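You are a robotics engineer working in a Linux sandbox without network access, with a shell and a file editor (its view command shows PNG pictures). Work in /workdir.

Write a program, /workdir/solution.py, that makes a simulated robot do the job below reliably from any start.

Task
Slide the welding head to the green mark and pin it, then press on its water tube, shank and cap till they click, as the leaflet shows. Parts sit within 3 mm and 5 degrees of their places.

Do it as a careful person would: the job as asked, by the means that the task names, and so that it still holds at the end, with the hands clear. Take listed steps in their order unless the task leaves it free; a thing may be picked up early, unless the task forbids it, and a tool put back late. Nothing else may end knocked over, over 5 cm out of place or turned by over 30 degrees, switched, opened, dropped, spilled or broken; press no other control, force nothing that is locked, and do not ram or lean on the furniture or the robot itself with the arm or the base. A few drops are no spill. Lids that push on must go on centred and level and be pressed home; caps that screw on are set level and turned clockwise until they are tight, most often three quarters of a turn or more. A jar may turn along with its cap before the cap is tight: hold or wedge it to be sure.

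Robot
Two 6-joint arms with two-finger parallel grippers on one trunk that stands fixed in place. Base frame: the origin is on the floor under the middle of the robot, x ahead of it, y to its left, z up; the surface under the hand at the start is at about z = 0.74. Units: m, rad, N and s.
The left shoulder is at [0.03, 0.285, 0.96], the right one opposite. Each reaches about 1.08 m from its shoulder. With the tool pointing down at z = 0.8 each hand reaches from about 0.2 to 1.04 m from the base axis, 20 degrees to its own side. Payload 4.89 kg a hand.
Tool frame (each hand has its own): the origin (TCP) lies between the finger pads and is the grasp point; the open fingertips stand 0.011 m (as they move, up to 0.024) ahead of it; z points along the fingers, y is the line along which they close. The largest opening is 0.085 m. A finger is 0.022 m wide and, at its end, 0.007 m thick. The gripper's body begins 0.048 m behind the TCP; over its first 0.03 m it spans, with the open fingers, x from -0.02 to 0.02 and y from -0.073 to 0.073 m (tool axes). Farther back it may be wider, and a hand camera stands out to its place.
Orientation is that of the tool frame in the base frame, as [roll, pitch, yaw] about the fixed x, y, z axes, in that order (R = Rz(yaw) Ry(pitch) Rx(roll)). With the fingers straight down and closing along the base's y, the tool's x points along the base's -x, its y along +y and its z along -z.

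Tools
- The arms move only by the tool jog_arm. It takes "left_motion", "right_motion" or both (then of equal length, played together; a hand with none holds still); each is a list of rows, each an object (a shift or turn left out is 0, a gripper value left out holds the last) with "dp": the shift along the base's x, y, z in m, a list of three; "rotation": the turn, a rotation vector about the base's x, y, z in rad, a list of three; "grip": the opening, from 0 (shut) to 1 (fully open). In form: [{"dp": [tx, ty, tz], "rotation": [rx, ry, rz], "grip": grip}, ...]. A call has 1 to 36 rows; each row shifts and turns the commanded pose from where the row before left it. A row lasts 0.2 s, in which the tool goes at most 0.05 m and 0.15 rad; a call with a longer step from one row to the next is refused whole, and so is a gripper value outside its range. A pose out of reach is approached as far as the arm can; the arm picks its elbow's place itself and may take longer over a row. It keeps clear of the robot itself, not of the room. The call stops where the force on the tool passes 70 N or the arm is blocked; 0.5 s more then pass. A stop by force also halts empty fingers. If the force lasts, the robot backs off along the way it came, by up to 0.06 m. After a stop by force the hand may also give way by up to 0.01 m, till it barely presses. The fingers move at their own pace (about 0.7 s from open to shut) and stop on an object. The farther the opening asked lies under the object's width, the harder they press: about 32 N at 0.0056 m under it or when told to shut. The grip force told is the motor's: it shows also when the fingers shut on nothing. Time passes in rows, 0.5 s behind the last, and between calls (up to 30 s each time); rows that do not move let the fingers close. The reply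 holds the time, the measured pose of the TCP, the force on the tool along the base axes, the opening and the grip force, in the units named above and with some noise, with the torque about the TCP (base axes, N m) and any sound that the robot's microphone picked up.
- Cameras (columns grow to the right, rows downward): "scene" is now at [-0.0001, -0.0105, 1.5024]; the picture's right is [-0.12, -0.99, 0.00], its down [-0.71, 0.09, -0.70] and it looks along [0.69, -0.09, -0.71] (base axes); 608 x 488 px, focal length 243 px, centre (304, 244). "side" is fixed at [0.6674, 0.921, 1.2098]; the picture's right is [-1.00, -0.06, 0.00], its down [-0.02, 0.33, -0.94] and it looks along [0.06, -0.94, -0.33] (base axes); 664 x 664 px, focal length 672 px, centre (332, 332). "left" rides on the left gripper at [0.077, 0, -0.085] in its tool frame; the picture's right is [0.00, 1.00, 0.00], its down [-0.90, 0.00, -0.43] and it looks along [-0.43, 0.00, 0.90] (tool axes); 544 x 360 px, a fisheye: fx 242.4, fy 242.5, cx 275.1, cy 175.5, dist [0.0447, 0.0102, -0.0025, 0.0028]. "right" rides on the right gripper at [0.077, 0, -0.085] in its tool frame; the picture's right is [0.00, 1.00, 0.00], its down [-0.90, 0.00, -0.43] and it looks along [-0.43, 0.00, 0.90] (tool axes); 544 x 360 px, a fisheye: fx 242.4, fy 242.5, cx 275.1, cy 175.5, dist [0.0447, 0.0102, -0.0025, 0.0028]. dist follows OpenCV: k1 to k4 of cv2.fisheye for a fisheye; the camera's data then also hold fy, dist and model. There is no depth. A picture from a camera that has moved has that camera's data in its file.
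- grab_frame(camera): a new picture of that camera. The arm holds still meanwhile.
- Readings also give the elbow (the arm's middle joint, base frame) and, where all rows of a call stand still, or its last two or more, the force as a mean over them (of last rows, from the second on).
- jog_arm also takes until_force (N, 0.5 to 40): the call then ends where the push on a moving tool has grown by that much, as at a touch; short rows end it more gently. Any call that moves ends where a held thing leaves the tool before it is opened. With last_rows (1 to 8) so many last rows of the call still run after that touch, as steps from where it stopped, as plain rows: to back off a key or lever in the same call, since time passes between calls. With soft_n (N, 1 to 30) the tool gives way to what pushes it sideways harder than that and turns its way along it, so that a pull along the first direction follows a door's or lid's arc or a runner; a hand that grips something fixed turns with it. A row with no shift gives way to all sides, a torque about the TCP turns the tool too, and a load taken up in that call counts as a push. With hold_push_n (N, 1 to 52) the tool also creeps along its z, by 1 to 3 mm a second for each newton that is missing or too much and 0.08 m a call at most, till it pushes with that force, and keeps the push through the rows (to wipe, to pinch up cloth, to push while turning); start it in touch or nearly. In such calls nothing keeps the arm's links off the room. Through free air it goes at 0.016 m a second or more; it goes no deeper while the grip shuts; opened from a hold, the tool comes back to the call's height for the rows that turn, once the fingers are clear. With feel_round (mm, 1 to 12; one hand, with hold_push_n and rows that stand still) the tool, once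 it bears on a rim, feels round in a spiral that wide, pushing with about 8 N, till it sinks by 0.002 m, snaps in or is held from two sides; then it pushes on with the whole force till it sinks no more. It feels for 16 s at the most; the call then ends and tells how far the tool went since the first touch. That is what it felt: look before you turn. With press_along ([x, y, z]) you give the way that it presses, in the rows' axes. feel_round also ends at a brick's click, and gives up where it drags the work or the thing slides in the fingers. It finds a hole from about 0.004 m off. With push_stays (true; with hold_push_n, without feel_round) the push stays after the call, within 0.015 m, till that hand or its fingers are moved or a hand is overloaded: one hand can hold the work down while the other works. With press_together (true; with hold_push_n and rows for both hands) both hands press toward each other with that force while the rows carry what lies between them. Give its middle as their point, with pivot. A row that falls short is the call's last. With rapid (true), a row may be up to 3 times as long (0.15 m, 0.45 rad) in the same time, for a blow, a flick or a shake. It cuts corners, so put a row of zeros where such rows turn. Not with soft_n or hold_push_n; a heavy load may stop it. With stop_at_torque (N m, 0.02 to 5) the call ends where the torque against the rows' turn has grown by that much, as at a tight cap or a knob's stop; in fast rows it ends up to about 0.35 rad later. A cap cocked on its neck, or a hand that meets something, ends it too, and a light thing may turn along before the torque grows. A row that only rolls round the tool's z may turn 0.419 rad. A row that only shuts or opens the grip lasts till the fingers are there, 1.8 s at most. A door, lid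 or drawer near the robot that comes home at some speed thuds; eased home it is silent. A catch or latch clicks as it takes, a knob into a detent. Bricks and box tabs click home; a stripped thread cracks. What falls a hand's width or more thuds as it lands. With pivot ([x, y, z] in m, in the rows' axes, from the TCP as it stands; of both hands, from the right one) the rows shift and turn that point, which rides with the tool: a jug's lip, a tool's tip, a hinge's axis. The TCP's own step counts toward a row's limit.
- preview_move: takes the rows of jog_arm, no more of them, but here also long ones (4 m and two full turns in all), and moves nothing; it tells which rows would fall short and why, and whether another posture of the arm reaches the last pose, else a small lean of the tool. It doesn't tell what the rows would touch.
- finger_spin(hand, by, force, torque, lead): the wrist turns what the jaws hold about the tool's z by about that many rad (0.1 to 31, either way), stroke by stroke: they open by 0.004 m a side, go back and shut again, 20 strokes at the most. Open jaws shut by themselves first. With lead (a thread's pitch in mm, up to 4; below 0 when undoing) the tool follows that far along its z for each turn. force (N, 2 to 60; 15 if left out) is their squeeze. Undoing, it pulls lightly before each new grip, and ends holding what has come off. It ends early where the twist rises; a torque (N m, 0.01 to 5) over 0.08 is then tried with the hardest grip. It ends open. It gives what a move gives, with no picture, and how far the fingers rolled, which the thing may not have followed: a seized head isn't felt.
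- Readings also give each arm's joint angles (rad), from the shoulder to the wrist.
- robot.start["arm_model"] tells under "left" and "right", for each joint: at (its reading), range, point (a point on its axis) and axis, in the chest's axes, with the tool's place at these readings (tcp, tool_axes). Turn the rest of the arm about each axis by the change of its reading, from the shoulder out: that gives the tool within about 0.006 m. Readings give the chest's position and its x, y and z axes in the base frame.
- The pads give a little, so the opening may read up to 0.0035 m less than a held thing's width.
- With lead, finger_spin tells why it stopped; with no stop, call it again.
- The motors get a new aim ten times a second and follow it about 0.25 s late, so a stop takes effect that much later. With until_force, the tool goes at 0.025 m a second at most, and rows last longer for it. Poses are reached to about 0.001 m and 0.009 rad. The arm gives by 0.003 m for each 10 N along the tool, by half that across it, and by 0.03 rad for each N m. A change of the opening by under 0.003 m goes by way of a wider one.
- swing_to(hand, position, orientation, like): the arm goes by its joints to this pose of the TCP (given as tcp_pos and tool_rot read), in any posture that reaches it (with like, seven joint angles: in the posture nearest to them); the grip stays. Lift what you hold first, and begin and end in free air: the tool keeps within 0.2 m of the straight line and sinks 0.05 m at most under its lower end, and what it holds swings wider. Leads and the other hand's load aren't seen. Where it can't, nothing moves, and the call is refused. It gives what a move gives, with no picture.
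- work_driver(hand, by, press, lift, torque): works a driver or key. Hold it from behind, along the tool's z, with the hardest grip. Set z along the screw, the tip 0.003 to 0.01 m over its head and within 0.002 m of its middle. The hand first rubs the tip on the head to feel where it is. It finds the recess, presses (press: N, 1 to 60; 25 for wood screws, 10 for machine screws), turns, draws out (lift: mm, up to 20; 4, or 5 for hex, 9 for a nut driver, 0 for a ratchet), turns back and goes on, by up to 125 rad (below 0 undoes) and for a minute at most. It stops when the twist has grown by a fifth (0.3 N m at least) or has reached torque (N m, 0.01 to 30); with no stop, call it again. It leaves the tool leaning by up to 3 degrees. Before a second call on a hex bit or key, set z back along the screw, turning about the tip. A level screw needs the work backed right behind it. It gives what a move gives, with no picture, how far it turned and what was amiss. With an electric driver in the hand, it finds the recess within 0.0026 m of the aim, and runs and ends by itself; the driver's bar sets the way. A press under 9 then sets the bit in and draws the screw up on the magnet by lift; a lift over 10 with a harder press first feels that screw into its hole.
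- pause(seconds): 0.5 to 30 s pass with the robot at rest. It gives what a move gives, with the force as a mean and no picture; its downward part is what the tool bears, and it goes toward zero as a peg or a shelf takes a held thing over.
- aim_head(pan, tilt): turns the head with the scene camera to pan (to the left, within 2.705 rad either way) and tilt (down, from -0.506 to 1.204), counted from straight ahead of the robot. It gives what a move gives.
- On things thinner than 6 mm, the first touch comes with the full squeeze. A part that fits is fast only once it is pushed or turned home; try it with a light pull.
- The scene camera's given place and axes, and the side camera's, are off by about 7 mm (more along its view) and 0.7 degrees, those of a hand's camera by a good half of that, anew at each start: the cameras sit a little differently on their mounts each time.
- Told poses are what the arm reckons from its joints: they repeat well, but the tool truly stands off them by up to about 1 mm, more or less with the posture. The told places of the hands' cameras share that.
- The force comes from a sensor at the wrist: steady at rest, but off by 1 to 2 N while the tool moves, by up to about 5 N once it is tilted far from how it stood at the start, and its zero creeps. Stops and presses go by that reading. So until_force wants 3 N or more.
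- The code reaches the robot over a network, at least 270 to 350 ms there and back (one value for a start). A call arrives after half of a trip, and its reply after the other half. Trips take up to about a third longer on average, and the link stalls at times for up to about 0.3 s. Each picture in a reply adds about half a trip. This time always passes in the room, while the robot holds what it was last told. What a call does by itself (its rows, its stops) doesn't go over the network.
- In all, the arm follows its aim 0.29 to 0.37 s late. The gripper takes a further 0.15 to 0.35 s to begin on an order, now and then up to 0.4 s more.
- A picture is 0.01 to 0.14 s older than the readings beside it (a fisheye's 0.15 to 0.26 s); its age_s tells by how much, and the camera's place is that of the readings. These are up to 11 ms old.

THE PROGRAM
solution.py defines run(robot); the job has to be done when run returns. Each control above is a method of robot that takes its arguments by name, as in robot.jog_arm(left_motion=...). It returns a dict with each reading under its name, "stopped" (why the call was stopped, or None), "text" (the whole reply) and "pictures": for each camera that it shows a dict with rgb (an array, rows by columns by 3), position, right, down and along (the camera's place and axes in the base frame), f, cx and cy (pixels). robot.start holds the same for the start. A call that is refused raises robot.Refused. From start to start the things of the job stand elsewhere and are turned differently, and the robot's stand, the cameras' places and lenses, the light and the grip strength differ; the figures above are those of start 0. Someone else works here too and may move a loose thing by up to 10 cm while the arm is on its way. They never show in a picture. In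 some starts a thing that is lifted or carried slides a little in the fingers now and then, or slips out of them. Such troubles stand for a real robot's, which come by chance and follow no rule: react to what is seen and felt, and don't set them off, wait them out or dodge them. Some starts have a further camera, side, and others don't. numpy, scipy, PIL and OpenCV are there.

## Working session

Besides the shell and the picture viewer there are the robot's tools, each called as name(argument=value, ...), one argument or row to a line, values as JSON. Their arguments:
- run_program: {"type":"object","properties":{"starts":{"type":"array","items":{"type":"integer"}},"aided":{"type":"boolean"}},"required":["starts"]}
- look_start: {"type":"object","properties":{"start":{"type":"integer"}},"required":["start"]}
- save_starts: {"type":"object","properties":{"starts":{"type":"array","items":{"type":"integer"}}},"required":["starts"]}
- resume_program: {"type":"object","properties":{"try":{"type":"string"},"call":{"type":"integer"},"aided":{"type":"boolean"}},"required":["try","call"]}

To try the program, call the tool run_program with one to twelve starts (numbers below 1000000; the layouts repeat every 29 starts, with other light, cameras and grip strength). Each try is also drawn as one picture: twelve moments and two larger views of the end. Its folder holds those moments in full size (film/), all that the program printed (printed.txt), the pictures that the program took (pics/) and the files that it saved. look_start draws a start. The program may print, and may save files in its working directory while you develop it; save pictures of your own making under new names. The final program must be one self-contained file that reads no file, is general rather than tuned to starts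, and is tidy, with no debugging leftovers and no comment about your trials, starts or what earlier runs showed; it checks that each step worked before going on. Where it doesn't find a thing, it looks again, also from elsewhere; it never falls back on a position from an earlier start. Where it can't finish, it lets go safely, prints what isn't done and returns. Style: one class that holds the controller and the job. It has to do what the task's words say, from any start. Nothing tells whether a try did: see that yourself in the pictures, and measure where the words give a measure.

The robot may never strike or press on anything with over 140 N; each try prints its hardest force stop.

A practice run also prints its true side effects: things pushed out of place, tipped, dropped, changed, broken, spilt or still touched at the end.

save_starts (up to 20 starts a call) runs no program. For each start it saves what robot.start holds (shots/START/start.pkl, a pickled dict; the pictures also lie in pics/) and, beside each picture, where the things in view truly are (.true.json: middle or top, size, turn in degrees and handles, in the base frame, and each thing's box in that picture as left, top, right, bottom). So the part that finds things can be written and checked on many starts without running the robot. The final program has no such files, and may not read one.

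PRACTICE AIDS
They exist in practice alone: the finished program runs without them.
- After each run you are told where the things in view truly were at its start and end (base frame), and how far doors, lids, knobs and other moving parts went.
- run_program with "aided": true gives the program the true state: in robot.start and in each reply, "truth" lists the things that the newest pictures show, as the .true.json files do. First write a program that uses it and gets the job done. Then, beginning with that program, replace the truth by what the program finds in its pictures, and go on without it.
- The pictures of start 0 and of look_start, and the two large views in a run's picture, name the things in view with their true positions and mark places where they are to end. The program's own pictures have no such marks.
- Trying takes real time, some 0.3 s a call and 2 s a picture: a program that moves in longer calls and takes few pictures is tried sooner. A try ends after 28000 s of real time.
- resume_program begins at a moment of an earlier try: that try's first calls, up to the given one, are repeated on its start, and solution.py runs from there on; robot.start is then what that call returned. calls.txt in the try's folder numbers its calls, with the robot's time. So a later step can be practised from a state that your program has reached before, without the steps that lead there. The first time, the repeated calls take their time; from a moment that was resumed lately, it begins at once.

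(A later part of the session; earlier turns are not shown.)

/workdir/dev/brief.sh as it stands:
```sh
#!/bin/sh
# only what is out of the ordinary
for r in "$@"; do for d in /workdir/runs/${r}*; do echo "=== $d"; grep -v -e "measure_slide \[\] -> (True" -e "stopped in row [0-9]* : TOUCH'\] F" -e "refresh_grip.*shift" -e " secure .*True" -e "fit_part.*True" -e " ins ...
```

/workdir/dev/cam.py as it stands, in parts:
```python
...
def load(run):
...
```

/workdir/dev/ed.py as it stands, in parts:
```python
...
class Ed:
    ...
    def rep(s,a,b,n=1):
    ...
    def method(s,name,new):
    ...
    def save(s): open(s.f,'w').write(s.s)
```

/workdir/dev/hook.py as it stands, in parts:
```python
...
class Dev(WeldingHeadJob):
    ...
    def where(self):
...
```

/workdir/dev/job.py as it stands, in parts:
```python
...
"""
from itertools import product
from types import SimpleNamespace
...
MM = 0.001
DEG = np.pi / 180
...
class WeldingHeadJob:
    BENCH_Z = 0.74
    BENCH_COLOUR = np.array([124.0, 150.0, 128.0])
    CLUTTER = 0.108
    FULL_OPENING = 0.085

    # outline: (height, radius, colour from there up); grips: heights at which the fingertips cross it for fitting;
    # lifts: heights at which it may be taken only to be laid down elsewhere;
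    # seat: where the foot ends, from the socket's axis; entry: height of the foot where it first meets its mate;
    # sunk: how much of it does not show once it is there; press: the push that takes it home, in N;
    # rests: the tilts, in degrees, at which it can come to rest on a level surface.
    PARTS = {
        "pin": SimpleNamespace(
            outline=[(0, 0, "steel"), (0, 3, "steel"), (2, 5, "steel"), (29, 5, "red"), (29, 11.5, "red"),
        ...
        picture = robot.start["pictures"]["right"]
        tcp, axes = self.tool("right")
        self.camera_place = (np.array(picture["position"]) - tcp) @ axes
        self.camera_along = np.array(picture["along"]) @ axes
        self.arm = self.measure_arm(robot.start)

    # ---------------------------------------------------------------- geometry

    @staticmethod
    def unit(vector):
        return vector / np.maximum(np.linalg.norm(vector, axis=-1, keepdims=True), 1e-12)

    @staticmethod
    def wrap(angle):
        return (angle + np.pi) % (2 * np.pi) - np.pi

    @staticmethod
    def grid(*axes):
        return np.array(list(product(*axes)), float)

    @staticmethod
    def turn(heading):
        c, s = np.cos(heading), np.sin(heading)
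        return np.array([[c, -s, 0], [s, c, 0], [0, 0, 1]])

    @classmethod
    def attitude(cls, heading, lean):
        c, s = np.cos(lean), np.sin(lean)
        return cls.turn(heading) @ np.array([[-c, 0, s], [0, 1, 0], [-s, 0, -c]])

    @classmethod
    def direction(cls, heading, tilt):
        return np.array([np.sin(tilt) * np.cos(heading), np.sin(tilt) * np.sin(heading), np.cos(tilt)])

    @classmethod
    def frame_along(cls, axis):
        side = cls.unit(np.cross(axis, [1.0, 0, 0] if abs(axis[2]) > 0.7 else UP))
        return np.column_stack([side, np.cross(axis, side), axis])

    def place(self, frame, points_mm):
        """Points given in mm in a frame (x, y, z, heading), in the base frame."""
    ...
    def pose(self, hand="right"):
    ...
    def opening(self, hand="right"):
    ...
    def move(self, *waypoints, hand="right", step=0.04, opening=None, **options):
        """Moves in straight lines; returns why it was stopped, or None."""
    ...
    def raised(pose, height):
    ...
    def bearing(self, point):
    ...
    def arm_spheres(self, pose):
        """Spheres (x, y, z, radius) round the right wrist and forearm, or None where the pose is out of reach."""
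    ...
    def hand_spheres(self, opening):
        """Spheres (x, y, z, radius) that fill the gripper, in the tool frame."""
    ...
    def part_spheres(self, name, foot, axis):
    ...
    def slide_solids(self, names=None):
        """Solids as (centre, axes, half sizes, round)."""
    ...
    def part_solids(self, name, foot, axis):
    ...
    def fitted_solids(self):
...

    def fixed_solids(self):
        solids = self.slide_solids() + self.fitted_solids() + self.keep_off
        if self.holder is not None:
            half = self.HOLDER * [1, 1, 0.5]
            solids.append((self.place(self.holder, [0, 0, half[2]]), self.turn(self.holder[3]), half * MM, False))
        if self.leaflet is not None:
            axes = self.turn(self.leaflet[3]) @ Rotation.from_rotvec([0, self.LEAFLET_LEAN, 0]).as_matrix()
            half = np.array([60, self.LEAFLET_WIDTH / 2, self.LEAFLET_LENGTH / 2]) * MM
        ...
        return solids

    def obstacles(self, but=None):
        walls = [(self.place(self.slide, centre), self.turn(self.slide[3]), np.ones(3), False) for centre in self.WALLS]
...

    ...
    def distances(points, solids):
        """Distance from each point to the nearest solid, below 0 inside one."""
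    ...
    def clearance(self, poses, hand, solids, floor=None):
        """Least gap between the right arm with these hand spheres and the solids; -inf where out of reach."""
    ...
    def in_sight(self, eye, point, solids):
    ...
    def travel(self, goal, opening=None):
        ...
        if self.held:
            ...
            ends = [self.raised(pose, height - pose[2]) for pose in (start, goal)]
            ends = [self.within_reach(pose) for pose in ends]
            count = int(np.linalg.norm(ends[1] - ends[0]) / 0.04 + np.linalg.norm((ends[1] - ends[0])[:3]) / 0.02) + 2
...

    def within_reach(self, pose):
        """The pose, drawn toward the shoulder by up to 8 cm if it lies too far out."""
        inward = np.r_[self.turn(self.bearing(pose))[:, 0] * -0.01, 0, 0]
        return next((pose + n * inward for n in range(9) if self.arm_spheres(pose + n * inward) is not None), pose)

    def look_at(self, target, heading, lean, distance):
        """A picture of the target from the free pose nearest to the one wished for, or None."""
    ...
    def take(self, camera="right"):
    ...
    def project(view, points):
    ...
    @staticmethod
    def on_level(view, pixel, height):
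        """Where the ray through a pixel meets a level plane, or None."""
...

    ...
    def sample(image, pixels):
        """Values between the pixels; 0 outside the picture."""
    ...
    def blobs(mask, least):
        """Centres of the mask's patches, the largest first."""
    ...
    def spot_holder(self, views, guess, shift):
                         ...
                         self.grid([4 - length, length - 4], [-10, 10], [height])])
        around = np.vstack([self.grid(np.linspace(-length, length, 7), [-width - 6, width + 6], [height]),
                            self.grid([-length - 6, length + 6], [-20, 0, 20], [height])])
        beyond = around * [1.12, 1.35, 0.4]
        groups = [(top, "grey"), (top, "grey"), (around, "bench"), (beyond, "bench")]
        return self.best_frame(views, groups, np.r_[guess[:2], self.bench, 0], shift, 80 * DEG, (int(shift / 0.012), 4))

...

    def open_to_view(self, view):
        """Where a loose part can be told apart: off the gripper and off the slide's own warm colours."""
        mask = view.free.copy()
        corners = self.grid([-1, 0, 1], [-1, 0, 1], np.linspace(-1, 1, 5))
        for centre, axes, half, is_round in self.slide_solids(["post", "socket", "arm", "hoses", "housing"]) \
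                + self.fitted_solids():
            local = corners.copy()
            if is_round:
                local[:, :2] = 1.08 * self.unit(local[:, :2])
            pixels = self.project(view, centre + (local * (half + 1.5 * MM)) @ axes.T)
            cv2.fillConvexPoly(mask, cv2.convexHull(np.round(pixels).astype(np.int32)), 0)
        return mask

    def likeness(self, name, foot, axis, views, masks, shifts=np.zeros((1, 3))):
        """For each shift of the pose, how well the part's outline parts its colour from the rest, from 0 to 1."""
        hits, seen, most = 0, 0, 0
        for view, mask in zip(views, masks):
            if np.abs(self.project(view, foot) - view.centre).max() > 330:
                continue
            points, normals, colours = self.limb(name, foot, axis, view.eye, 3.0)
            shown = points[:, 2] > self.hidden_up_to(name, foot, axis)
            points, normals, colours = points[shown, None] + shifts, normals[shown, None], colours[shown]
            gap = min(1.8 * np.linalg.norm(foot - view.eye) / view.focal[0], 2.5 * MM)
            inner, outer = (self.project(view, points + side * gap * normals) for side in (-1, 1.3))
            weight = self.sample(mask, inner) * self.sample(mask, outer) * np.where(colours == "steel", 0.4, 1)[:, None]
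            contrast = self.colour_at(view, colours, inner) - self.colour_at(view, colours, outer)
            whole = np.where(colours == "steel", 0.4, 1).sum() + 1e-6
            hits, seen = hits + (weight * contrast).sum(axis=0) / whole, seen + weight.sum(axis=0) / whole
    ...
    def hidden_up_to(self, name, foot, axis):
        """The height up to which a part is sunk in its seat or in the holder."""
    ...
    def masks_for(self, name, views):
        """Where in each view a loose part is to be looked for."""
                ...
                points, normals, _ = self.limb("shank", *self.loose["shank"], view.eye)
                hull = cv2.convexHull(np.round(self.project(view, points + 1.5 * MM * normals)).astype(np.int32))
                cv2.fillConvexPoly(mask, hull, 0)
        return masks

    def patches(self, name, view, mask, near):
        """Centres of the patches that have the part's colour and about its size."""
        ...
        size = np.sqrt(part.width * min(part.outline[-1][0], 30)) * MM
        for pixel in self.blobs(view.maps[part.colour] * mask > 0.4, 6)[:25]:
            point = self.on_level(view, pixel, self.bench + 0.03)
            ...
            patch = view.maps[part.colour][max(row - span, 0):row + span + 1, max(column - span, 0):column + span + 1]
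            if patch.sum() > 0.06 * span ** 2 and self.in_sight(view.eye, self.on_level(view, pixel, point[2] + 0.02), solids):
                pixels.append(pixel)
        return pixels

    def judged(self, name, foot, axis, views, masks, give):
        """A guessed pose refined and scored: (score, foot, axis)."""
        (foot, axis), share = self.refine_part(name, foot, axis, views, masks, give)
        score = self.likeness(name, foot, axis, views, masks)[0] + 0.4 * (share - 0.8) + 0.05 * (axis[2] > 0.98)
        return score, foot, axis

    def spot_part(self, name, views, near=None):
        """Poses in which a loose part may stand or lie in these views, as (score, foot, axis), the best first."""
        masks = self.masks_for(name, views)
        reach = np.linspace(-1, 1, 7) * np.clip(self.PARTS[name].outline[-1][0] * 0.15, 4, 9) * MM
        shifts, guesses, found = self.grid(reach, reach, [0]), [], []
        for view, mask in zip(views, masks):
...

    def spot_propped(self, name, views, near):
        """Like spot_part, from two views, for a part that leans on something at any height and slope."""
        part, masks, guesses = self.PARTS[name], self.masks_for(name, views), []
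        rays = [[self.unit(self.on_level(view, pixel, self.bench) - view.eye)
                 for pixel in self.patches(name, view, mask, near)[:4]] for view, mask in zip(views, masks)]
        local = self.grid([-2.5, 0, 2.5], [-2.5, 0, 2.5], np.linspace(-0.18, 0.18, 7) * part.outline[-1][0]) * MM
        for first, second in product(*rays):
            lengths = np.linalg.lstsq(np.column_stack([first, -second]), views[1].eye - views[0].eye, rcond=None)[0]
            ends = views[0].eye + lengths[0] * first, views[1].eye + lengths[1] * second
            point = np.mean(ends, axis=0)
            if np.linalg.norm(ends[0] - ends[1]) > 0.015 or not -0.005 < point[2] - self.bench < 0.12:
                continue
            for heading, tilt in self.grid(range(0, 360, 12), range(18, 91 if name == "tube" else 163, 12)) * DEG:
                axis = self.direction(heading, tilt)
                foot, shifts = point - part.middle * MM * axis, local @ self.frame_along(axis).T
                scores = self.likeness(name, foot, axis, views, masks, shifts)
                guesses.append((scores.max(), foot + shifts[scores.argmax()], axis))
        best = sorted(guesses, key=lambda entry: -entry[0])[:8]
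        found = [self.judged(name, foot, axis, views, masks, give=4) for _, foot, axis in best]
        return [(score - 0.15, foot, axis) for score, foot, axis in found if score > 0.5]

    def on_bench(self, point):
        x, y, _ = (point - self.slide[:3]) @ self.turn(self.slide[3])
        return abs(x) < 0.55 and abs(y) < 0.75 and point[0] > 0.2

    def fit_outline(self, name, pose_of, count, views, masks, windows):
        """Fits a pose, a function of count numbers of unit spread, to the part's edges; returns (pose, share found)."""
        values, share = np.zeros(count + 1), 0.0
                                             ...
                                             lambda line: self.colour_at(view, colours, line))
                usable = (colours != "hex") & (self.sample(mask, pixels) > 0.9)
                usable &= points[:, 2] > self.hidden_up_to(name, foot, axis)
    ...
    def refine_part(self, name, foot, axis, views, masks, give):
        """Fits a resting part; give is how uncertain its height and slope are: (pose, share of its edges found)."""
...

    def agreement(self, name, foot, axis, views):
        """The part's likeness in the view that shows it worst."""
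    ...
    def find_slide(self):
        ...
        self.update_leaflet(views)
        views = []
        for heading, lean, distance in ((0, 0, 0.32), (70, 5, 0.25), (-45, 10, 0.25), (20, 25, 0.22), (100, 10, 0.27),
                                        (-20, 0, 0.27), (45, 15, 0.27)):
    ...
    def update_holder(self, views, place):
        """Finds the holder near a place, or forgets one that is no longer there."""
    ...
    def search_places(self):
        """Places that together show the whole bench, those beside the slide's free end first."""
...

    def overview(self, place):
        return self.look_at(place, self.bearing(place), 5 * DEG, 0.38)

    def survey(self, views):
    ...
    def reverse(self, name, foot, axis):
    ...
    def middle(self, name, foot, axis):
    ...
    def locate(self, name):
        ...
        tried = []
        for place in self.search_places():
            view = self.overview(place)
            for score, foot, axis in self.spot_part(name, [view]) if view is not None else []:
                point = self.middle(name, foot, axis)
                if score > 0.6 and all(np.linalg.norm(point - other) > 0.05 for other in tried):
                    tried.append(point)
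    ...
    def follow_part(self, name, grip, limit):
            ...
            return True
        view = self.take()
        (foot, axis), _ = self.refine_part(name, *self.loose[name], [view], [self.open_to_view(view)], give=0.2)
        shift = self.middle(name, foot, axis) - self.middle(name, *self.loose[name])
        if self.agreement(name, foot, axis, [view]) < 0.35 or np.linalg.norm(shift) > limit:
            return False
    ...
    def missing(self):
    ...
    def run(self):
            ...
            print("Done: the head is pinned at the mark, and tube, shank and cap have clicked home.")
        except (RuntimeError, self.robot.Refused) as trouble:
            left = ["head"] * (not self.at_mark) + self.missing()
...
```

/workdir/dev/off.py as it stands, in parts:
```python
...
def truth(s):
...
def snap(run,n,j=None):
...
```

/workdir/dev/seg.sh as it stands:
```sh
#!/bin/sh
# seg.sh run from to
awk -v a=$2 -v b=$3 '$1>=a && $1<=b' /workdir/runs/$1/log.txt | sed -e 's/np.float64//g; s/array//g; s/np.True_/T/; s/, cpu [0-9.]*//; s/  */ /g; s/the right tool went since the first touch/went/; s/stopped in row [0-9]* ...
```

View /workdir/v/a.png

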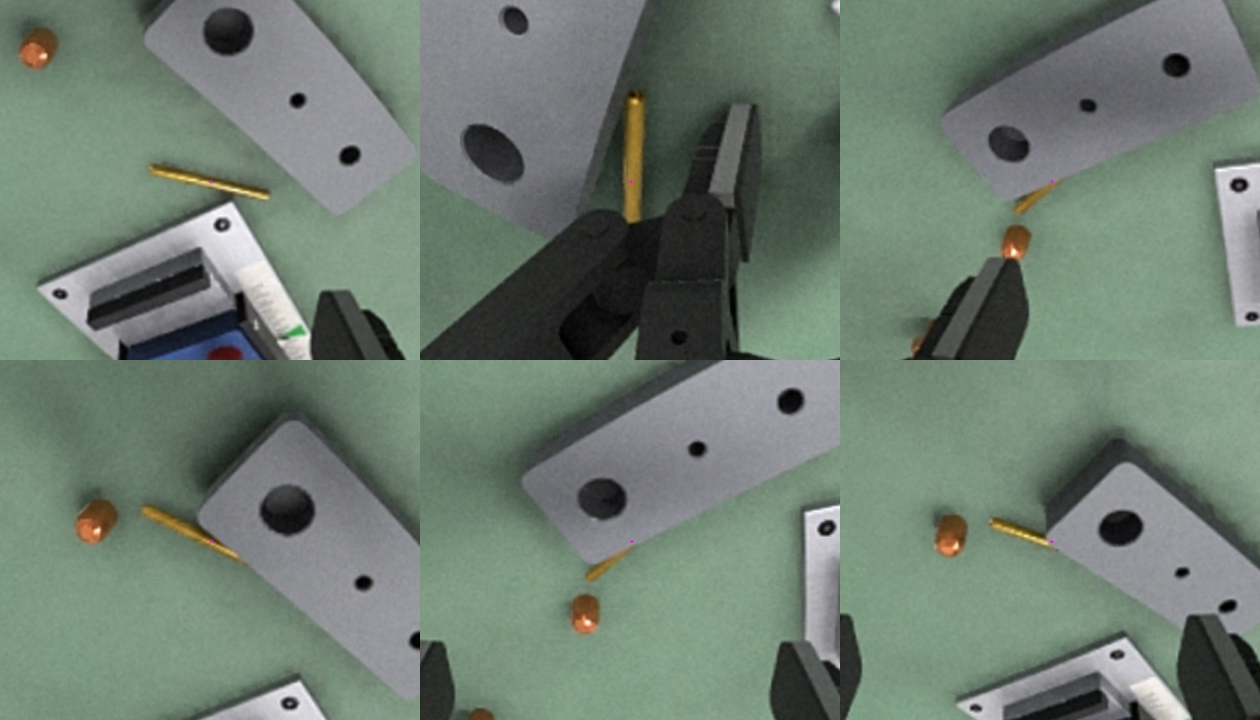

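```bash
cd /workdir; W=170 dev/brief.sh 024_start18 024_start19 024_start21 | grep -v -e "check_in_hand \[\] -> (T" -e survey -e slide_head -e "travel \[\] -> FAILED" -e "aim_part" -e "fit_part" -e "seen_on_seat.*(\[0., 0., 1.\])" | sed 's/(pic [0-9]*)//'
```

```text
=== /workdir/runs/024_start18
 72.6 c31 plan_grip ['pin'] -> fit head 28 lean 20 h 39 open 43 w 23 cost 0.4 
 88.7 c38 SABOTAGE pin row 4 of 13
 92.4 c39 . {} ['heard: thud'] F [0.0, 0.5, -0.6] w 0.0 foot-seat [ 1. -49.9 107.5]
 98.8 c43 spot_propped ['pin'] -> [] 
 98.8 c43 inspect ['pin'] -> (False, 'tube [ 0.784 -0.223 0.78 ] t0 err [-0.9 -0.2 -0.3] t0 | shank [ 0.965 -0.119 0.788] t0 err [-0.3 -0.9 -0.1] t0 | cap [ 0.894 -0.236 
 111.7 c50 plan_grip ['pin'] -> fit head 28 lean 20 h 39 open 43 w 23 cost 0.4 
 164.2 c68 . {'hold_push_n': 8, 'feel_round': 4} ['the right tool went since the first touch: [0.0011, -0.0007, -0.0006]'] F [-5.3, -2.1, 8.3] w 0.0228 foot-seat [ 0. -0.
 168.2 c70 push_home [] -> (True, 'foot-seat [ 0. -0.1 -0. ]') 
 184.4 c80 plan_grip ['tube'] -> fit head 15 lean 20 h 38 open 26 w 6 cost 0.1 
 200.8 c87 SABOTAGE tube row 9 of 13
 204.4 c88 . {} ['heard: thud'] F [0.1, 0.3, -0.7] w 0.0 foot-seat [ -0.4 -94.9 57.7]
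 209.6 c92 spot_propped ['tube'] -> [((0.78), 71), ((0.37), 73), ((0.78), 71)] 
 209.6 c92 plan_grip ['tube'] -> LIFT head 25 lean 0 h 20 open 48 w 6 cost 5.7 
 225.6 c98 TRUTH moved brass water tube [0.822, -0.046, 0.776] -> [0.831, -0.052, 0.777] 90 115.0
 243.2 c105 set_down [] -> None 
 250.4 c110 plan_grip ['tube'] -> fit head 36 lean -38 h 46 open 26 w 6 cost 0.4 
 273.6 c120 measure_slide [] -> (False, [3, 5], ([ 0.814 , 0.05 , 0.7398, -0.0017]), (-0.0)) 
 295.4 c131 tap_round [] -> -1 
 295.4 c131 push_home [] -> (True, 'foot-seat [ 2.4 -0.9 -0.9]') 
 310.7 c140 plan_grip ['shank'] -> fit head 18 lean 20 h 38 open 44 w 24 cost 0.0 
 326.5 c147 SABOTAGE shank row 2 of 14
 335.9 c152 spot_propped ['shank'] -> [] 
 335.9 c152 inspect ['shank'] -> (False, 'cap [ 0.895 -0.236 0.75 ] t0 err [-1.4 0.2 -0.2] t0 holder [ 0.781 -0.2238 0.7398 -1.131 ]') 
 348.4 c159 plan_grip ['shank'] -> fit head -94 lean -42 h 38 open 44 w 24 cost 1.0 
 354.2 c161 . {} ['right hand out of reach, approached as far as the arm can: row 7 (row 7: joint 3 at its end (1 is at the shoulder)'] F [0.1, 0.8, 0.1] w 0.0452 
 354.2 c161 pick ['shank'] -> (False, 0.0452, 0.0, None) 
 360.7 c165 plan_grip ['shank'] -> fit head -94 lean -42 h 54 open 44 w 24 cost 1.8 
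 366.5 c167 . {} ['right hand out of reach, approached as far as the arm can: row 7 (row 7: joint 3 at its end (1 is at the shoulder)'] F [-0.5, 0.4, 0.7] w 0.0452 
 366.5 c167 pick ['shank'] -> (False, 0.0452, 0.1, None) 
 372.9 c171 plan_grip ['shank'] -> fit head -94 lean -22 h 38 open 44 w 24 cost 2.0 
 379.1 c173 . {} ['right hand out of reach, approached as far as the arm can: row 9 (row 9: joint 3 at its end (1 is at the shoulder)'] F [-0.5, 0.4, 0.0] w 0.0452 
 379.1 c173 pick ['shank'] -> (False, 0.0452, 0.0, None) 
 385.1 c177 plan_grip ['shank'] -> fit head -94 lean -22 h 54 open 44 w 24 cost 2.8 
 391.2 c179 . {} ['right hand out of reach, approached as far as the arm can: row 9 (row 9: joint 3 at its end (1 is at the shoulder)'] F [0.0, 0.2, 0.2] w 0.0452 
 391.2 c179 pick ['shank'] -> (False, 0.0452, 0.1, None) 
 397.3 c183 plan_grip ['shank'] -> fit head -94 lean -42 h 38 open 44 w 24 cost 3.0 
 403.1 c185 . {} ['right hand out of reach, approached as far as the arm can: row 7 (row 7: joint 3 at its end (1 is at the shoulder)'] F [-0.3, 0.2, 0.0] w 0.0452 
 403.1 c185 pick ['shank'] -> (False, 0.0452, 0.1, None) 
 409.5 c189 plan_grip ['shank'] -> fit head -94 lean -61 h 38 open 44 w 24 cost 3.1 
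 409.5 c189 pick ['shank'] -> (False, 0.0853, 0.0, None) 
 418.4 c193 plan_grip ['shank'] -> fit head -94 lean -41 h 54 open 44 w 24 cost 3.8 
 424.2 c195 . {} ['right hand out of reach, approached as far as the arm can: row 7 (row 7: joint 3 at its end (1 is at the shoulder)'] F [-0.2, 0.1, 0.3] w 0.0452 
 424.2 c195 pick ['shank'] -> (False, 0.0452, 0.1, None) 
 430.7 c199 plan_grip ['shank'] -> fit head -94 lean -22 h 38 open 44 w 24 cost 4.0 
 436.9 c201 . {} ['right hand out of reach, approached as far as the arm can: row 9 (row 9: joint 3 at its end (1 is at the shoulder)'] F [0.1, 0.7, -0.1] w 0.0452 
 436.9 c201 pick ['shank'] -> (False, 0.0452, 0.1, None) 
 442.9 c205 plan_grip ['shank'] -> LIFT head 86 lean 15 h 45 open 45 w 24 cost 4.1 
 482.0 c219 set_down [] -> None 
 490.0 c224 plan_grip ['shank'] -> fit head -138 lean -33 h 38 open 44 w 24 cost 1.8 
 545.4 c246 push_home [] -> (True, 'foot-seat [-0.3 -0.9 0.3]') 
 562.7 c255 plan_grip ['cap'] -> fit head 12 lean 20 h 4.5 open 36 w 16 cost 0.0 
 579.3 c263 SABOTAGE cap row 7 of 16
 584.1 c264 . {} ['heard: thud'] F [0.3, 0.2, 0.2] w 0.0 foot-seat [ -0.8 -94.1 30.5]
 588.8 c268 spot_propped ['cap'] -> [] 
 588.8 c268 inspect ['cap'] -> (False, ' holder [ 0.7824 -0.2228 0.7399 -1.122 ]') 
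 601.1 c275 plan_grip ['cap'] -> fit head 12 lean 20 h 4.5 open 36 w 16 cost 0.0 
 618.5 c283 SABOTAGE cap row 5 of 16
 622.6 c284 . {} ['heard: thud'] F [0.1, 0.7, -0.1] w 0.0 foot-seat [ -0.2 -94.9 30. ]
 627.3 c288 spot_propped ['cap'] -> [] 
 627.3 c288 inspect ['cap'] -> (False, ' holder [ 0.7819 -0.2241 0.7399 -1.122 ]') 
 642.6 c297 plan_grip ['cap'] -> fit head 88 lean -39 h 4.5 open 36 w 16 cost 0.7 
 683.4 c317 push_home [] -> (True, 'foot-seat [ 0.2 -0.6 1. ]') 
=== /workdir/runs/024_start19
 61.9 c27 . {} ['left hand out of reach, approached as far as the arm can: row 2 (row 2: joint 3 at its end (1 is at the shoulder)'] F [-0.5, 0.5, 0.0] w 0.0851 
 69.3 c31 plan_grip ['pin'] -> fit head 10 lean 20 h 39 open 43 w 23 cost 0.4 
 85.2 c38 SABOTAGE pin row 5 of 16
 89.7 c39 . {} ['heard: thud'] F [-0.6, 0.0, -0.3] w 0.0 foot-seat [ 0.2 -49.8 107.1]
 96.4 c43 spot_propped ['pin'] -> [] 
 96.4 c43 inspect ['pin'] -> (False, 'tube [ 0.826 -0.221 0.78 ] t0 err [ 1.1 -0.2 -0.2] t0 | shank [ 0.643 -0.083 0.788] t0 err [ 1. -0.3 0.4] t0 | cap [ 0.933 -0.197 0.
 111.3 c50 plan_grip ['pin'] -> fit head 10 lean 20 h 39 open 43 w 23 cost 0.4 
 152.4 c69 push_home [] -> (True, 'foot-seat [0.5 0.4 1.7]') 
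 169.2 c79 plan_grip ['tube'] -> fit head 15 lean 20 h 38 open 26 w 6 cost 0.1 
 186.0 c86 SABOTAGE tube row 4 of 11
 194.7 c91 spot_propped ['tube'] -> [] 
 194.7 c91 inspect ['tube'] -> (False, 'shank [ 0.643 -0.083 0.788] t0 err [ 1. -0.3 0.4] t0 | cap [ 0.933 -0.197 0.75 ] t0 err [ 0.4 0.3 -0.1] t0 holder [ 0.8218 -0.2234
 210.8 c98 plan_grip ['tube'] -> fit head 45 lean -29 h 46 open 26 w 6 cost 5.7 
 231.5 c106 . {} ['stopped in row 9 : the held thing left the tool'] F [-0.3, -0.4, 0.1] w 0.0 foot-seat [ -84. -276.4 82.8]
 248.3 c114 plan_grip ['tube'] -> LIFT head 63 lean 0 h 6 open 26 w 6 cost 4.6 
 284.6 c128 set_down [] -> None 
 291.7 c133 plan_grip ['tube'] -> fit head 7 lean -41 h 46 open 26 w 6 cost 0.4 
 357.4 c159 tap_round [] -> 0 
 357.4 c159 push_home [] -> (False, 'foot-seat [ 0.9 -1.4 2.3]') 
 405.7 c178 tap_round [] -> 0 
 405.7 c178 push_home [] -> (False, 'foot-seat [ 1.2 -1.4 1.9]') 
 429.3 c185 set_down [] -> None 
 437.7 c190 plan_grip ['tube'] -> fit head -108 lean -42 h 46 open 26 w 6 cost 1.7 
 485.0 c210 push_home [] -> (True, 'foot-seat [ 0.1 -0.7 0. ]') 
 501.7 c219 plan_grip ['shank'] -> fit head 30 lean 20 h 38 open 44 w 24 cost 0.0 
 516.4 c226 SABOTAGE shank row 6 of 16
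 521.0 c227 . {} ['heard: thud'] F [-0.7, 0.4, -0.3] w 0.0 foot-seat [ -0.1 -95.7 85.5]
 526.9 c231 spot_propped ['shank'] -> [] 
 526.9 c231 inspect ['shank'] -> (False, 'cap [ 0.934 -0.197 0.75 ] t0 err [0.8 0.4 0. ] t0 holder [ 0.8224 -0.2219 0.7402 1.4711]') 
 542.6 c238 spot_propped ['shank'] -> [((0.84), 92), ((0.85), 92), ((0.4), 99)] 
 542.6 c238 plan_grip ['shank'] -> LIFT head 22 lean 0 h 45 open 45 w 24 cost 3.1 
 562.0 c246 pick ['shank'] -> (False, 0.0, 19.3, None) 
 563.0 c247 . {} ['stopped in row 1 : the held thing left the tool'] F [0.1, 0.2, -0.5] w 0.0 
 569.6 c251 plan_grip ['shank'] -> LIFT head 18 lean 0 h 45 open 44 w 24 cost 3.1 
 580.2 c254 TRUTH moved copper shank [0.594, -0.094, 0.753] -> [0.571, -0.162, 0.753] 92 -155.0
 580.2 c255 follow_part ['shank'] -> LOST 
 583.5 c256 pick ['shank'] -> (False, 0.0452, 0.0, None) 
 597.7 c264 plan_grip ['shank'] -> LIFT head 25 lean 0 h 45 open 45 w 24 cost 3.0 
 632.6 c278 set_down [] -> None 
 641.3 c283 plan_grip ['shank'] -> fit head -122 lean -43 h 38 open 44 w 24 cost 1.3 
 694.6 c303 push_home [] -> (True, 'foot-seat [ 1.1 -0.4 -0. ]') 
 711.3 c312 plan_grip ['cap'] -> fit head 14 lean 20 h 4.5 open 36 w 16 cost 0.0 
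 729.0 c320 SABOTAGE cap row 7 of 14
 745.2 c329 plan_grip ['cap'] -> fit head 88 lean 20 h 4.5 open 36 w 16 cost 1.4 
 763.4 c337 SABOTAGE cap row 15 of 20
 768.5 c338 . {} ['heard: thud, thud'] F [-0.9, -0.1, 0.1] w 0.0 foot-seat [ -0.7 -94.3 29.6]
 773.5 c342 spot_propped ['cap'] -> [] 
 773.5 c342 inspect ['cap'] -> (False, ' holder [ 0.8224 -0.2204 0.7402 1.489 ]') 
 786.2 c349 plan_grip ['cap'] -> fit head 74 lean -40 h 4.5 open 28 w 16 cost 1.9 
 827.4 c369 push_home [] -> (True, 'foot-seat [-0.9 -0.5 0.6]') 
=== /workdir/runs/024_start21
 75.3 c31 plan_grip ['pin'] -> fit head 24 lean 20 h 39 open 43 w 23 cost 0.4 
 117.5 c50 push_home [] -> (True, 'foot-seat [0.8 0.1 0.1]') 
 134.2 c60 plan_grip ['tube'] -> fit head 24 lean 20 h 38 open 26 w 6 cost 0.1 
 151.0 c67 SABOTAGE tube row 3 of 12
 160.3 c72 spot_propped ['tube'] -> [] 
 160.3 c72 inspect ['tube'] -> (False, 'shank [ 0.967 -0.159 0.788] t0 err [ 1.1 -0.1 0.3] t0 | cap [ 0.899 -0.186 0.75 ] t0 err [0.7 0.4 0.4] t0 holder [ 0.6744 -0.1465 
 175.8 c79 plan_grip ['tube'] -> fit head 24 lean 20 h 38 open 26 w 6 cost 0.1 
 217.2 c98 push_home [] -> (True, 'foot-seat [-0.7 -0.4 0.6]') 
 234.4 c107 plan_grip ['shank'] -> fit head 16 lean 20 h 38 open 44 w 24 cost 0.0 
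 251.0 c114 SABOTAGE shank row 11 of 15
 255.1 c115 . {} ['heard: thud'] F [1.0, 0.0, 1.3] w 0.0 foot-seat [ 0.5 -94.6 86.6]
 261.0 c119 plan_grip ['shank'] -> fit head 23 lean 20 h 38 open 44 w 24 cost 0.0 
 307.3 c138 push_home [] -> (True, 'foot-seat [ 0.3 -0.2 -0.3]') 
 324.6 c147 plan_grip ['cap'] -> fit head 16 lean 20 h 4.5 open 36 w 16 cost 0.0 
 343.6 c155 SABOTAGE cap row 3 of 15
 352.9 c160 spot_propped ['cap'] -> [] 
 352.9 c160 inspect ['cap'] -> (False, ' holder [ 0.6744 -0.1465 0.7403 -1.1533]') 
 367.2 c167 plan_grip ['cap'] -> fit head 16 lean 20 h 4.5 open 36 w 16 cost 0.0 
 385.6 c175 SABOTAGE cap row 5 of 15
 389.7 c176 . {} ['heard: thud'] F [0.7, 0.0, 0.7] w 0.0 foot-seat [ -0.3 -95.2 30.6]
 404.0 c185 plan_grip ['cap'] -> LIFT head 24 lean 0 h 7 open 36 w 16 cost 3.1 
 439.2 c199 set_down [] -> None 
 448.3 c204 plan_grip ['cap'] -> LIFT head 47 lean 0 h 7 open 36 w 16 cost 3.3 
 481.9 c218 set_down [] -> None 
 490.7 c223 plan_grip ['cap'] -> fit head -145 lean -40 h 4.5 open 36 w 16 cost 1.4 
 490.7 c223 pick ['cap'] -> (False, 0.0851, 0.0, None) 
 500.0 c227 plan_grip ['cap'] -> fit head -143 lean -19 h 4.5 open 36 w 16 cost 2.3 
 529.3 c237 measure_slide [] -> (False, [], ([ 0.8161, 0.0504, 0.7402, -0.0014]), (0.0004)) 
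 547.7 c247 push_home [] -> (True, 'foot-seat [-0.4 0.1 1.1]') 
```

```bash
cd /workdir/dev; W=330 ./seg.sh 024_start18 348 355;  W=330 ./seg.sh 024_start18 409 410; W=330 ./seg.sh 024_start21 439 491 | grep -e inspect -e FAILED -e TRUTH; sed -n 160,162p ../runs/024_start18/calls.txt; python3 - <<'E'
from off import *
j,v=snap('024_start18',36)
print(j.state['time'],j.pose(),j.state['right_joint angles'],j.state['right_elbow'])
d=pickle.load(open('/workdir/shots/18/start.pkl','rb'))
print(d['arm_model']['right']['range'])
E
```

```text
 348.4 c159 inspect ['shank'] -> (True, 'cap [ 0.894 -0.236 0.75 ] t0 err [-1.6 0.4 -0.1] t0 | shank [ 0.954 -0.177 0.753] t92 err [-1. -0.2 0.1] t92') (pic 46)
 348.4 c159 plan_grip ['shank'] -> fit head -94 lean -42 h 38 open 44 w 24 cost 1.0 (pic 46)
 354.2 c161 . {} ['right hand out of reach, approached as far as the arm can: row 7 (row 7: joint 3 at its end (1 is at the shoulder)'] F [0.1, 0.8, 0.1] w 0.0452 
 354.2 c161 travel [] -> FAILED [ 0.9532 -0.1885 0.8828 -1.6407 -0.7336] at [ 0.9304 -0.2035 0.8831 0.1748 -0.049 ] (pic 46)
 354.2 c161 pick ['shank'] -> (False, 0.0452, 0.0, None) (pic 46)
 354.2 c161 fit_part ['shank'] -> no (pic 46)
 409.5 c189 inspect ['shank'] -> (True, 'cap [ 0.894 -0.236 0.75 ] t0 err [-1.6 0.3 -0.2] t0 | shank [ 0.954 -0.177 0.753] t91 err [-1. 0.1 0. ] t92') (pic 56)
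 409.5 c189 plan_grip ['shank'] -> fit head -94 lean -61 h 38 open 44 w 24 cost 3.1 (pic 56)
 409.5 c189 travel [] -> FAILED [ 0.9531 -0.1888 0.8828 -1.6446 -1.0693] at [ 0.9241 -0.2084 0.8676 0.8779 0.208 ] (pic 56)
 409.5 c189 pick ['shank'] -> (False, 0.0853, 0.0, None) (pic 56)
 409.5 c189 fit_part ['shank'] -> no (pic 56)
 448.3 c204 inspect ['cap'] -> (True, 'cap [ 0.814 -0.299 0.749] t118 err [ 0.8 -0.3 -0.3] t117') (pic 58)
 490.7 c223 inspect ['cap'] -> (True, 'cap [ 0.818 -0.299 0.748] t90 err [ 0.9 -0. 0. ] t90') (pic 62)
 490.7 c223 travel [] -> FAILED [ 0.81 -0.3045 0.8832 -2.5377 -0.6965] at [ 0.781 -0.3318 0.8687 0.7632 0.21 ] (pic 62)
160 351.8 s jog_arm
161 354.2 s jog_arm
162 357.2 s jog_arm
273.6 [ 0.7895 -0.0454  0.913  -0.0003  0.871 ] [0.398, 0.77, 0.0, 1.562, 3.163, 1.873, 0.269] [0.3298, -0.299, 1.265]
[[-2.96706, 2.96706], [-1.65806, 1.95477], [0.0, 0.0], [0.03491, 2.86234], [-1.15192, 4.76475], [-2.96706, 2.96706], [-3.05433, 3.05433]]
```

```bash
cd /workdir/dev; cat > p6.py <<'E'
from ed import Ed
e=Ed()
e.method('obstacles','''
    def walls(self):
        return [(self.place(self.slide, centre), self.turn(self.slide[3]), np.ones(3), False) for centre in self.WALLS]

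    def loose_solids(self, but=None):
        return [solid for name, pose in self.loose.items() if name != but and not (self.held and name == self.held[0])
                for solid in self.part_solids(name, *pose)]

    def obstacles(self, but=None):
        return self.fixed_solids() + self.walls() + self.loose_solids(but)
''')
e.rep('''        solids = self.slide_solids() + self.fitted_solids() + self.keep_off
        if self.holder is not None:
            half = self.HOLDER * [1, 1, 0.5]
            solids.append((self.place(self.holder, [0, 0, half[2]]), self.turn(self.holder[3]), half * MM, False))
''','''        solids = self.slide_solids() + self.fitted_solids() + self.holder_solids() + self.keep_off
''')
e.rep('''    def fixed_solids(self):''','''    def holder_solids(self):
        if self.holder is None:
            return []
        half = self.HOLDER * [1, 1, 0.5]
        return [(self.place(self.holder, [0, 0, half[2]]), self.turn(self.holder[3]), half * MM, False)]

    def blocks(self):
        """The solids that fill their boxes, and so hide and bear whatever lies beside them."""
        return self.slide_solids(["plate", "rail", "right stop", "left stop", "carriage"]) + self.holder_solids()

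    def fixed_solids(self):''')
e.method('travel','''
    def crossing(self, start, goal, hand):
        """Waypoints up from one pose and across to over another, clear of everything known; None if there are none."""
        solids = self.fixed_solids() + self.loose_solids()
        solids += [wall for wall in self.walls() if self.clearance([start], hand, [wall], 0) > 0.012]
        detours = self.grid(np.arange(0, 0.3, 0.015), [0, 0.03, 0.07, 0.12], [0, 0.06, 0.12])
        best = (0.004, None)
        for rise, back, left in detours[np.argsort(detours @ [1, 2.5, 3], kind="stable")]:
            height = max(start[2], goal[2]) + rise
            up, over = (self.within_reach(self.raised(pose, height - pose[2])) for pose in (start, goal))
            legs = [up, *(self.drawn_in(pose, back) + [0, left, 0, 0, 0] for pose in (up, over)), over]
            counts = [min(int(np.linalg.norm((end - begin) * [75, 75, 75, 12, 12])) + 1, 30)
                      for begin, end in zip(legs, legs[1:])]
            path = np.vstack([np.linspace(*leg) for leg in zip(legs, legs[1:], counts)])
            gap = self.clearance(path, hand, solids, self.bench + self.CLUTTER - 0.012)
            best = max(best, (gap, legs), key=lambda entry: entry[0])
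            if gap > 0.012 - 0.02 * (rise + 2.5 * back + 3 * left) and best[1] is not None:
                break
        return best[1]

    def travel(self, goal, opening=None):
        """Takes the right hand up, across and down to the goal; tells whether it got there."""
        start, hand = self.pose(), self.hand_spheres(self.opening())
        if opening is not None:
            hand = np.vstack([hand, self.hand_spheres(opening)])
        if self.held:
            hand = np.vstack([hand, self.part_spheres(*self.held)])
        legs = self.crossing(start, goal, hand)
        if legs is None:
            return False
        speed = 0.03 if self.held else 0.045
        if opening is not None and legs[0][2] > start[2] + 0.002:
            self.move(legs[0], step=speed)
        poses = [self.pose(), *legs]
        legs = [pose for before, pose in zip(poses, legs)
                if min(np.abs(pose - before).max(), np.abs(pose - goal).max()) > 0.003]
        stopped = self.move(*legs, goal, step=speed, opening=opening)
        return not stopped and np.linalg.norm(self.pose()[:3] - goal[:3]) < 0.006

    def drawn_in(self, pose, way):
        return pose - np.r_[self.turn(self.bearing(pose))[:, 0] * way, 0, 0]
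''')
e.method('within_reach','''
    def within_reach(self, pose):
        """The pose, drawn toward the shoulder by up to 8 cm if it lies too far out."""
        poses = (self.drawn_in(pose, way) for way in np.linspace(0, 0.08, 9))
        return next((near for near in poses if self.arm_spheres(near) is not None), pose)
''')
e.method('on_level','''
    @staticmethod
    def rays(view, pixels):
        flat = (np.asarray(pixels, float) - view.centre) / view.focal
        if view.dist is not None:
            angle = radius = np.linalg.norm(flat, axis=-1, keepdims=True) + 1e-9
            for _ in range(6):
                angle = radius / np.polyval([*view.dist[::-1], 1], angle ** 2)
            flat = flat / radius * np.tan(np.minimum(angle, 1.5))
        return WeldingHeadJob.unit(np.concatenate([flat, np.ones_like(flat[..., :1])], axis=-1) @ view.axes)

    def on_level(self, view, pixel, height):
        """Where the ray through a pixel meets a level plane, or None."""
        ray = self.rays(view, pixel)
        return view.eye + ray * (height - view.eye[2]) / ray[2] if ray[2] < -0.05 else None
'''.replace('@staticmethod\n    def rays(view','@classmethod\n    def rays(cls, view').replace('WeldingHeadJob.unit','cls.unit'))
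e.method('open_to_view','''
    def open_to_view(self, view):
        """How far each pixel sees, up to 1 m; 0 on the gripper and on the slide's own warm colours."""
        rows, columns = view.free.shape
        rays = self.rays(view, np.dstack(np.meshgrid(np.arange(0.5, columns, 2), np.arange(0.5, rows, 2))))
        sight = np.ones(rays.shape[:2])
        for centre, axes, half, _ in self.blocks():
            origin, along = (view.eye - centre) @ axes, rays @ axes + 1e-12
            near, far = ((side * np.sign(along) * half - origin) / along for side in (-1, 1))
            near, far = near.max(axis=2), far.min(axis=2)
            sight = np.where((0 < near) & (near < far), np.minimum(sight, near + 0.002), sight)
        mask = view.free * cv2.resize(sight.astype(np.float32), (columns, rows), interpolation=cv2.INTER_NEAREST)
        corners = self.grid([-1, 0, 1], [-1, 0, 1], np.linspace(-1, 1, 5))
        warm = self.slide_solids(["post", "socket", "arm", "hoses", "housing"]) + self.fitted_solids()
        for centre, axes, half, is_round in warm:
            local = corners.copy()
            if is_round:
                local[:, :2] = 1.08 * self.unit(local[:, :2])
            self.blank(mask, view, centre + (local * (half + 1.5 * MM)) @ axes.T)
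        return mask

    def blank(self, mask, view, points):
        cv2.fillConvexPoly(mask, cv2.convexHull(np.round(self.project(view, points)).astype(np.int32)), 0)
''')
e.rep('''                hull = cv2.convexHull(np.round(self.project(view, points + 1.5 * MM * normals)).astype(np.int32))
                cv2.fillConvexPoly(mask, hull, 0)
''','''                self.blank(mask, view, points + 1.5 * MM * normals)
''')
e.rep('''            weight = self.sample(mask, inner) * self.sample(mask, outer) * np.where(colours == "steel", 0.4, 1)[:, None]
''','''            sight = np.minimum(self.sample(mask, inner), self.sample(mask, outer))
            worth = np.where(colours == "steel", 0.4, 1)
            weight = (sight > np.linalg.norm(points - view.eye, axis=2)) * worth[:, None]
''')
e.rep('''whole = np.where(colours == "steel", 0.4, 1).sum() + 1e-6''','''whole = worth.sum() + 1e-6''')
e.rep('''usable = (colours != "hex") & (self.sample(mask, pixels) > 0.9)''','''usable = (colours != "hex") & (self.sample(mask, pixels) > np.linalg.norm(points - view.eye, axis=1))''')
e.rep('''self.blobs(view.maps[part.colour] * mask > 0.4, 6)''','''self.blobs(view.maps[part.colour] * (mask > 0) > 0.4, 6)''')
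e.rep('''            if patch.sum() > 0.06 * span ** 2 and self.in_sight(view.eye, self.on_level(view, pixel, point[2] + 0.02), solids):
''','''            over = self.on_level(view, pixel, point[2] + 0.02)
            if patch.sum() > 0.06 * span ** 2 and self.in_sight(view.eye, over, solids):
''')
e.method('judged','''
    def judged(self, name, foot, axis, views, masks, give):
        """A guessed pose refined and scored, lower where it runs into the bench or a block: (score, foot, axis)."""
        (foot, axis), share = self.refine_part(name, foot, axis, views, masks, give)
        score = self.likeness(name, foot, axis, views, masks)[0] + 0.4 * (share - 0.8) + 0.05 * (axis[2] > 0.98)
        if self.hidden_up_to(name, foot, axis) < self.bench:
            spheres = self.part_spheres(name, foot, axis)
            gaps = np.minimum(self.distances(spheres[:, :3], self.blocks()), spheres[:, 2] - self.bench) - spheres[:, 3]
            score -= 0.05 * max(-gaps.min() / MM - 3, 0)
        return score, foot, axis
''')
e.method('spot_propped','''
    def spot_propped(self, name, views, near):
        """Like spot_part, from two views or more, for a part that leans on something at any height and slope."""
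        part, masks, points, guesses = self.PARTS[name], self.masks_for(name, views), [], []
        rays = [(view.eye, self.rays(view, pixel)) for view, mask in zip(views, masks)
                for pixel in self.patches(name, view, mask, near)[:3]]
        for (eye, ray), (other_eye, other_ray) in combinations(rays, 2):
            lengths = np.linalg.lstsq(np.column_stack([ray, -other_ray]), other_eye - eye, rcond=None)[0]
            ends = eye + lengths[0] * ray, other_eye + lengths[1] * other_ray
            point, miss = np.mean(ends, axis=0), np.linalg.norm(ends[0] - ends[1])
            if miss < 0.015 and -0.005 < point[2] - self.bench < 0.12 and np.linalg.norm(eye - other_eye) > 0.05:
                points.append((miss, point))
        local = self.grid([-2.5, 0, 2.5], [-2.5, 0, 2.5], np.linspace(-0.24, 0.24, 9) * part.outline[-1][0]) * MM
        tried = []
        for _, point in sorted(points, key=lambda entry: entry[0]):
            if len(tried) == 3 or any(np.linalg.norm(point - other) < 0.008 for other in tried):
                continue
            tried.append(point)
            for heading, tilt in self.grid(range(0, 360, 12), range(18, 91 if name == "tube" else 163, 12)) * DEG:
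                axis = self.direction(heading, tilt)
                foot, shifts = point - part.middle * MM * axis, local @ self.frame_along(axis).T
                scores = self.likeness(name, foot, axis, views, masks, shifts)
                guesses.append((scores.max(), foot + shifts[scores.argmax()], axis))
        best = sorted(guesses, key=lambda entry: -entry[0])[:8]
        found = [self.judged(name, foot, axis, views, masks, give=4) for _, foot, axis in best]
        return [(score - 0.15, foot, axis) for score, foot, axis in found if score > 0.5]
''')
e.rep('from itertools import product','from itertools import combinations, product')
e.method('agreement','''
    def agreement(self, name, foot, axis, views, masks):
        """The likeness that the part reaches in two views at least, or in the only one."""
        scores = sorted(self.likeness(name, foot, axis, [view], [mask])[0] for view, mask in zip(views, masks))
        return scores[-2:][0]
''')
e.method('inspect','''
    def best_pose(self, name, views, place, propped):
        """The likeliest pose of a loose part round a place, as (score from 0 to 2, foot, axis), or None."""
        masks, found = self.masks_for(name, views), []
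        for spot in (self.spot_part, self.spot_propped)[:1 + propped]:
            if all(entry[0] < self.PLAIN for entry in found):
                for score, foot, axis in spot(name, views, place):
                    agreement = self.agreement(name, foot, axis, views, masks)
                    found += [(score + agreement, foot, axis)] if agreement > 0.5 else []
        return max(found, key=lambda entry: entry[0], default=None)

    def inspect(self, name, place):
        """Notes all that stands round a place, from more sides unless the part plainly stands there."""
        views, best = [], None
        for sides in (((-35, 12), (35, 12)), ((0, -25), (80, -10), (-80, -10))):
            more = [self.look_at(place, self.bearing(place) + turn * DEG, lean * DEG, 0.23) for turn, lean in sides]
            propped = bool(views)
            views += [view for view in more if view is not None]
            if views:
                self.update_holder(views, place)
                best = self.best_pose(name, views, place, propped)
            if best and best[0] > self.PLAIN and best[2][2] > 0.98:
                break
        self.loose.pop(name, None)
        for other in self.missing() if views else ():
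            found = best if other == name else self.best_pose(other, views, place, False)
            if found:
                _, foot, axis = found
                backward = other == "tube" and axis[2] < 0.7 and axis[:2] @ self.tube_points[:2] < 0
                self.loose[other] = self.reverse(other, foot, axis) if backward else (foot, axis)
        return name in self.loose
''')
e.rep('''    CLUTTER = 0.108
''','''    CLUTTER = 0.108
    PLAIN = 1.5
''')
e.rep('''        view = self.take()
        (foot, axis), _ = self.refine_part(name, *self.loose[name], [view], [self.open_to_view(view)], give=0.2)
''','''        views = [self.take()]
        masks = [self.open_to_view(views[0])]
        (foot, axis), _ = self.refine_part(name, *self.loose[name], views, masks, give=0.2)
''')
e.rep('self.agreement(name, foot, axis, [view]) < 0.35','self.agreement(name, foot, axis, views, masks) < 0.35')
e.rep('''    def overview(self, place):
        return self.look_at(place, self.bearing(place), 5 * DEG, 0.38)
''','''    def overview(self, place, lean=5):
        return self.look_at(place, self.bearing(place), lean * DEG, 0.38 if lean > 0 else 0.3)
''')
e.rep('''        for place in self.search_places():
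            view = self.overview(place)
            for score, foot, axis in self.spot_part(name, [view]) if view is not None else []:
                point = self.middle(name, foot, axis)
                if score > 0.6 and all(''','''        for (lean, least), place in product(((5, 0.6), (-25, 0.45)), self.search_places()):
            view = self.overview(place, lean)
            for score, foot, axis in self.spot_part(name, [view]) if view is not None else []:
                point = self.middle(name, foot, axis)
                if score > least and all(''')
e.rep('''        views = []
        for heading, lean, distance in (''','''        views, error = [], np.inf
        for heading, lean, distance in (''')
e.rep('''        around = np.vstack([self.grid(np.linspace(-length, length, 7), [-width - 6, width + 6], [height]),
                            self.grid([-length - 6, length + 6], [-20, 0, 20], [height])])
        beyond = around * [1.12, 1.35, 0.4]
''','''        around = np.vstack([self.grid(np.linspace(-length, length, 7), [-width - 4, width + 4], [0, height]),
                            self.grid([-length - 4, length + 4], [-20, 0, 20], [0, height])])
        beyond = around[1::2] * [1.15, 1.43, 0.4]
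''')
e.rep("except (RuntimeError, self.robot.Refused) as trouble:","except Exception as trouble:")
e.save()
E
cp job.py job_v4.py; python3 p6.py; cat > t14.py <<'E'
from off import *
import job_v4
for run,ns in (('024_start22',(27,28)),('024_start22',(31,32)),('024_start22',(33,34)),('024_start19',(22,23)),('024_start21',(17,18)),('024_start18',(20,21)),('022_start15',(17,18)),('022_start17',(17,18)),('022_start14',(22,23))):
    j=None;vs=[]
    for n in ns:
        j,v=snap(run,n,j);vs.append(v)
    t=j.truth.get('grey parts holder'); 
    s,f=j.spot_holder(vs,j.holder[:3],0.13); s0,f0=job_v4.WeldingHeadJob.spot_holder(j,vs,j.holder[:3],0.13)
    print(run,ns,'new %.2f'%s,((f[:2]-t['centre'][:2])*1000).round(1),round(j.wrap(2*(f[3]-(t['yaw'])*DEG))/2/DEG,1),'old %.2f'%s0,((f0[:2]-t['centre'][:2])*1000).round(1),round(j.wrap(2*(f0[3]-(t['yaw'])*DEG))/2/DEG,1))
    j.holder=f
    c=np.array(j.truth['brass water tube']['centre']);t0=time.time()
    b=j.best_pose('tube',vs,c,True)
    print('    tube',b and (round(b[0],2),((j.middle('tube',*b[1:])-c)*1000).round(1),round(np.arccos(b[2][2])/DEG)),j.truth['brass water tube']['tilt'],round(time.time()-t0,1))
E
python3 t14.py
```

```text
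024_start22 (27, 28) new 0.91 [ 0.9 -0.2] 1.8 old 0.97 [0.1 1.1] -1.6
    tube (np.float64(2.0), array([-0.1, -0.1,  0.4]), 91) 90 0.8
024_start22 (31, 32) new 0.91 [ 0.1 -0.2] 2.3 old 0.97 [ 0.6 -0.7] 2.9
    tube None 90 2.8
024_start22 (33, 34) new 0.87 [0.1 0. ] 3.2 old 0.94 [-0.9 -0.2] 1.8
    tube None 90 2.4
024_start19 (22, 23) new 0.91 [-0.7  0.8] -1.3 old 1.00 [-2.9 -2.7] -0.0
    tube None 0 1.6
024_start21 (17, 18) new 0.87 [0.3 1.9] 3.0 old 0.93 [-3.6  0.5] -0.1
    tube (np.float64(2.11), array([1.4, 0.1, 0.1]), 0) 0 0.6
024_start18 (20, 21) new 0.77 [-3.   2.7] 2.4 old 0.78 [-3.5  2.9] 2.5
    tube (np.float64(2.06), array([-1.9,  0.2, -0.2]), 0) 0 0.6
022_start15 (17, 18) new 0.91 [-2.2  1.5] -0.7 old 0.96 [-2.8  1.7] -0.6
    tube (np.float64(2.1), array([-0.1,  2.2, -0.1]), 1) 0 0.6
022_start17 (17, 18) new 0.90 [-1.8  2.3] 0.2 old 0.96 [-2.7  1. ] 0.2
    tube (np.float64(2.1), array([ 0.6,  0.8, -0. ]), 1) 0 0.7
022_start14 (22, 23) new 0.89 [0.3 2.4] 1.6 old 0.94 [1.1 2.7] 1.7
    tube (np.float64(2.09), array([ 0.4,  0.3, -0.1]), 0) 0 0.5
```

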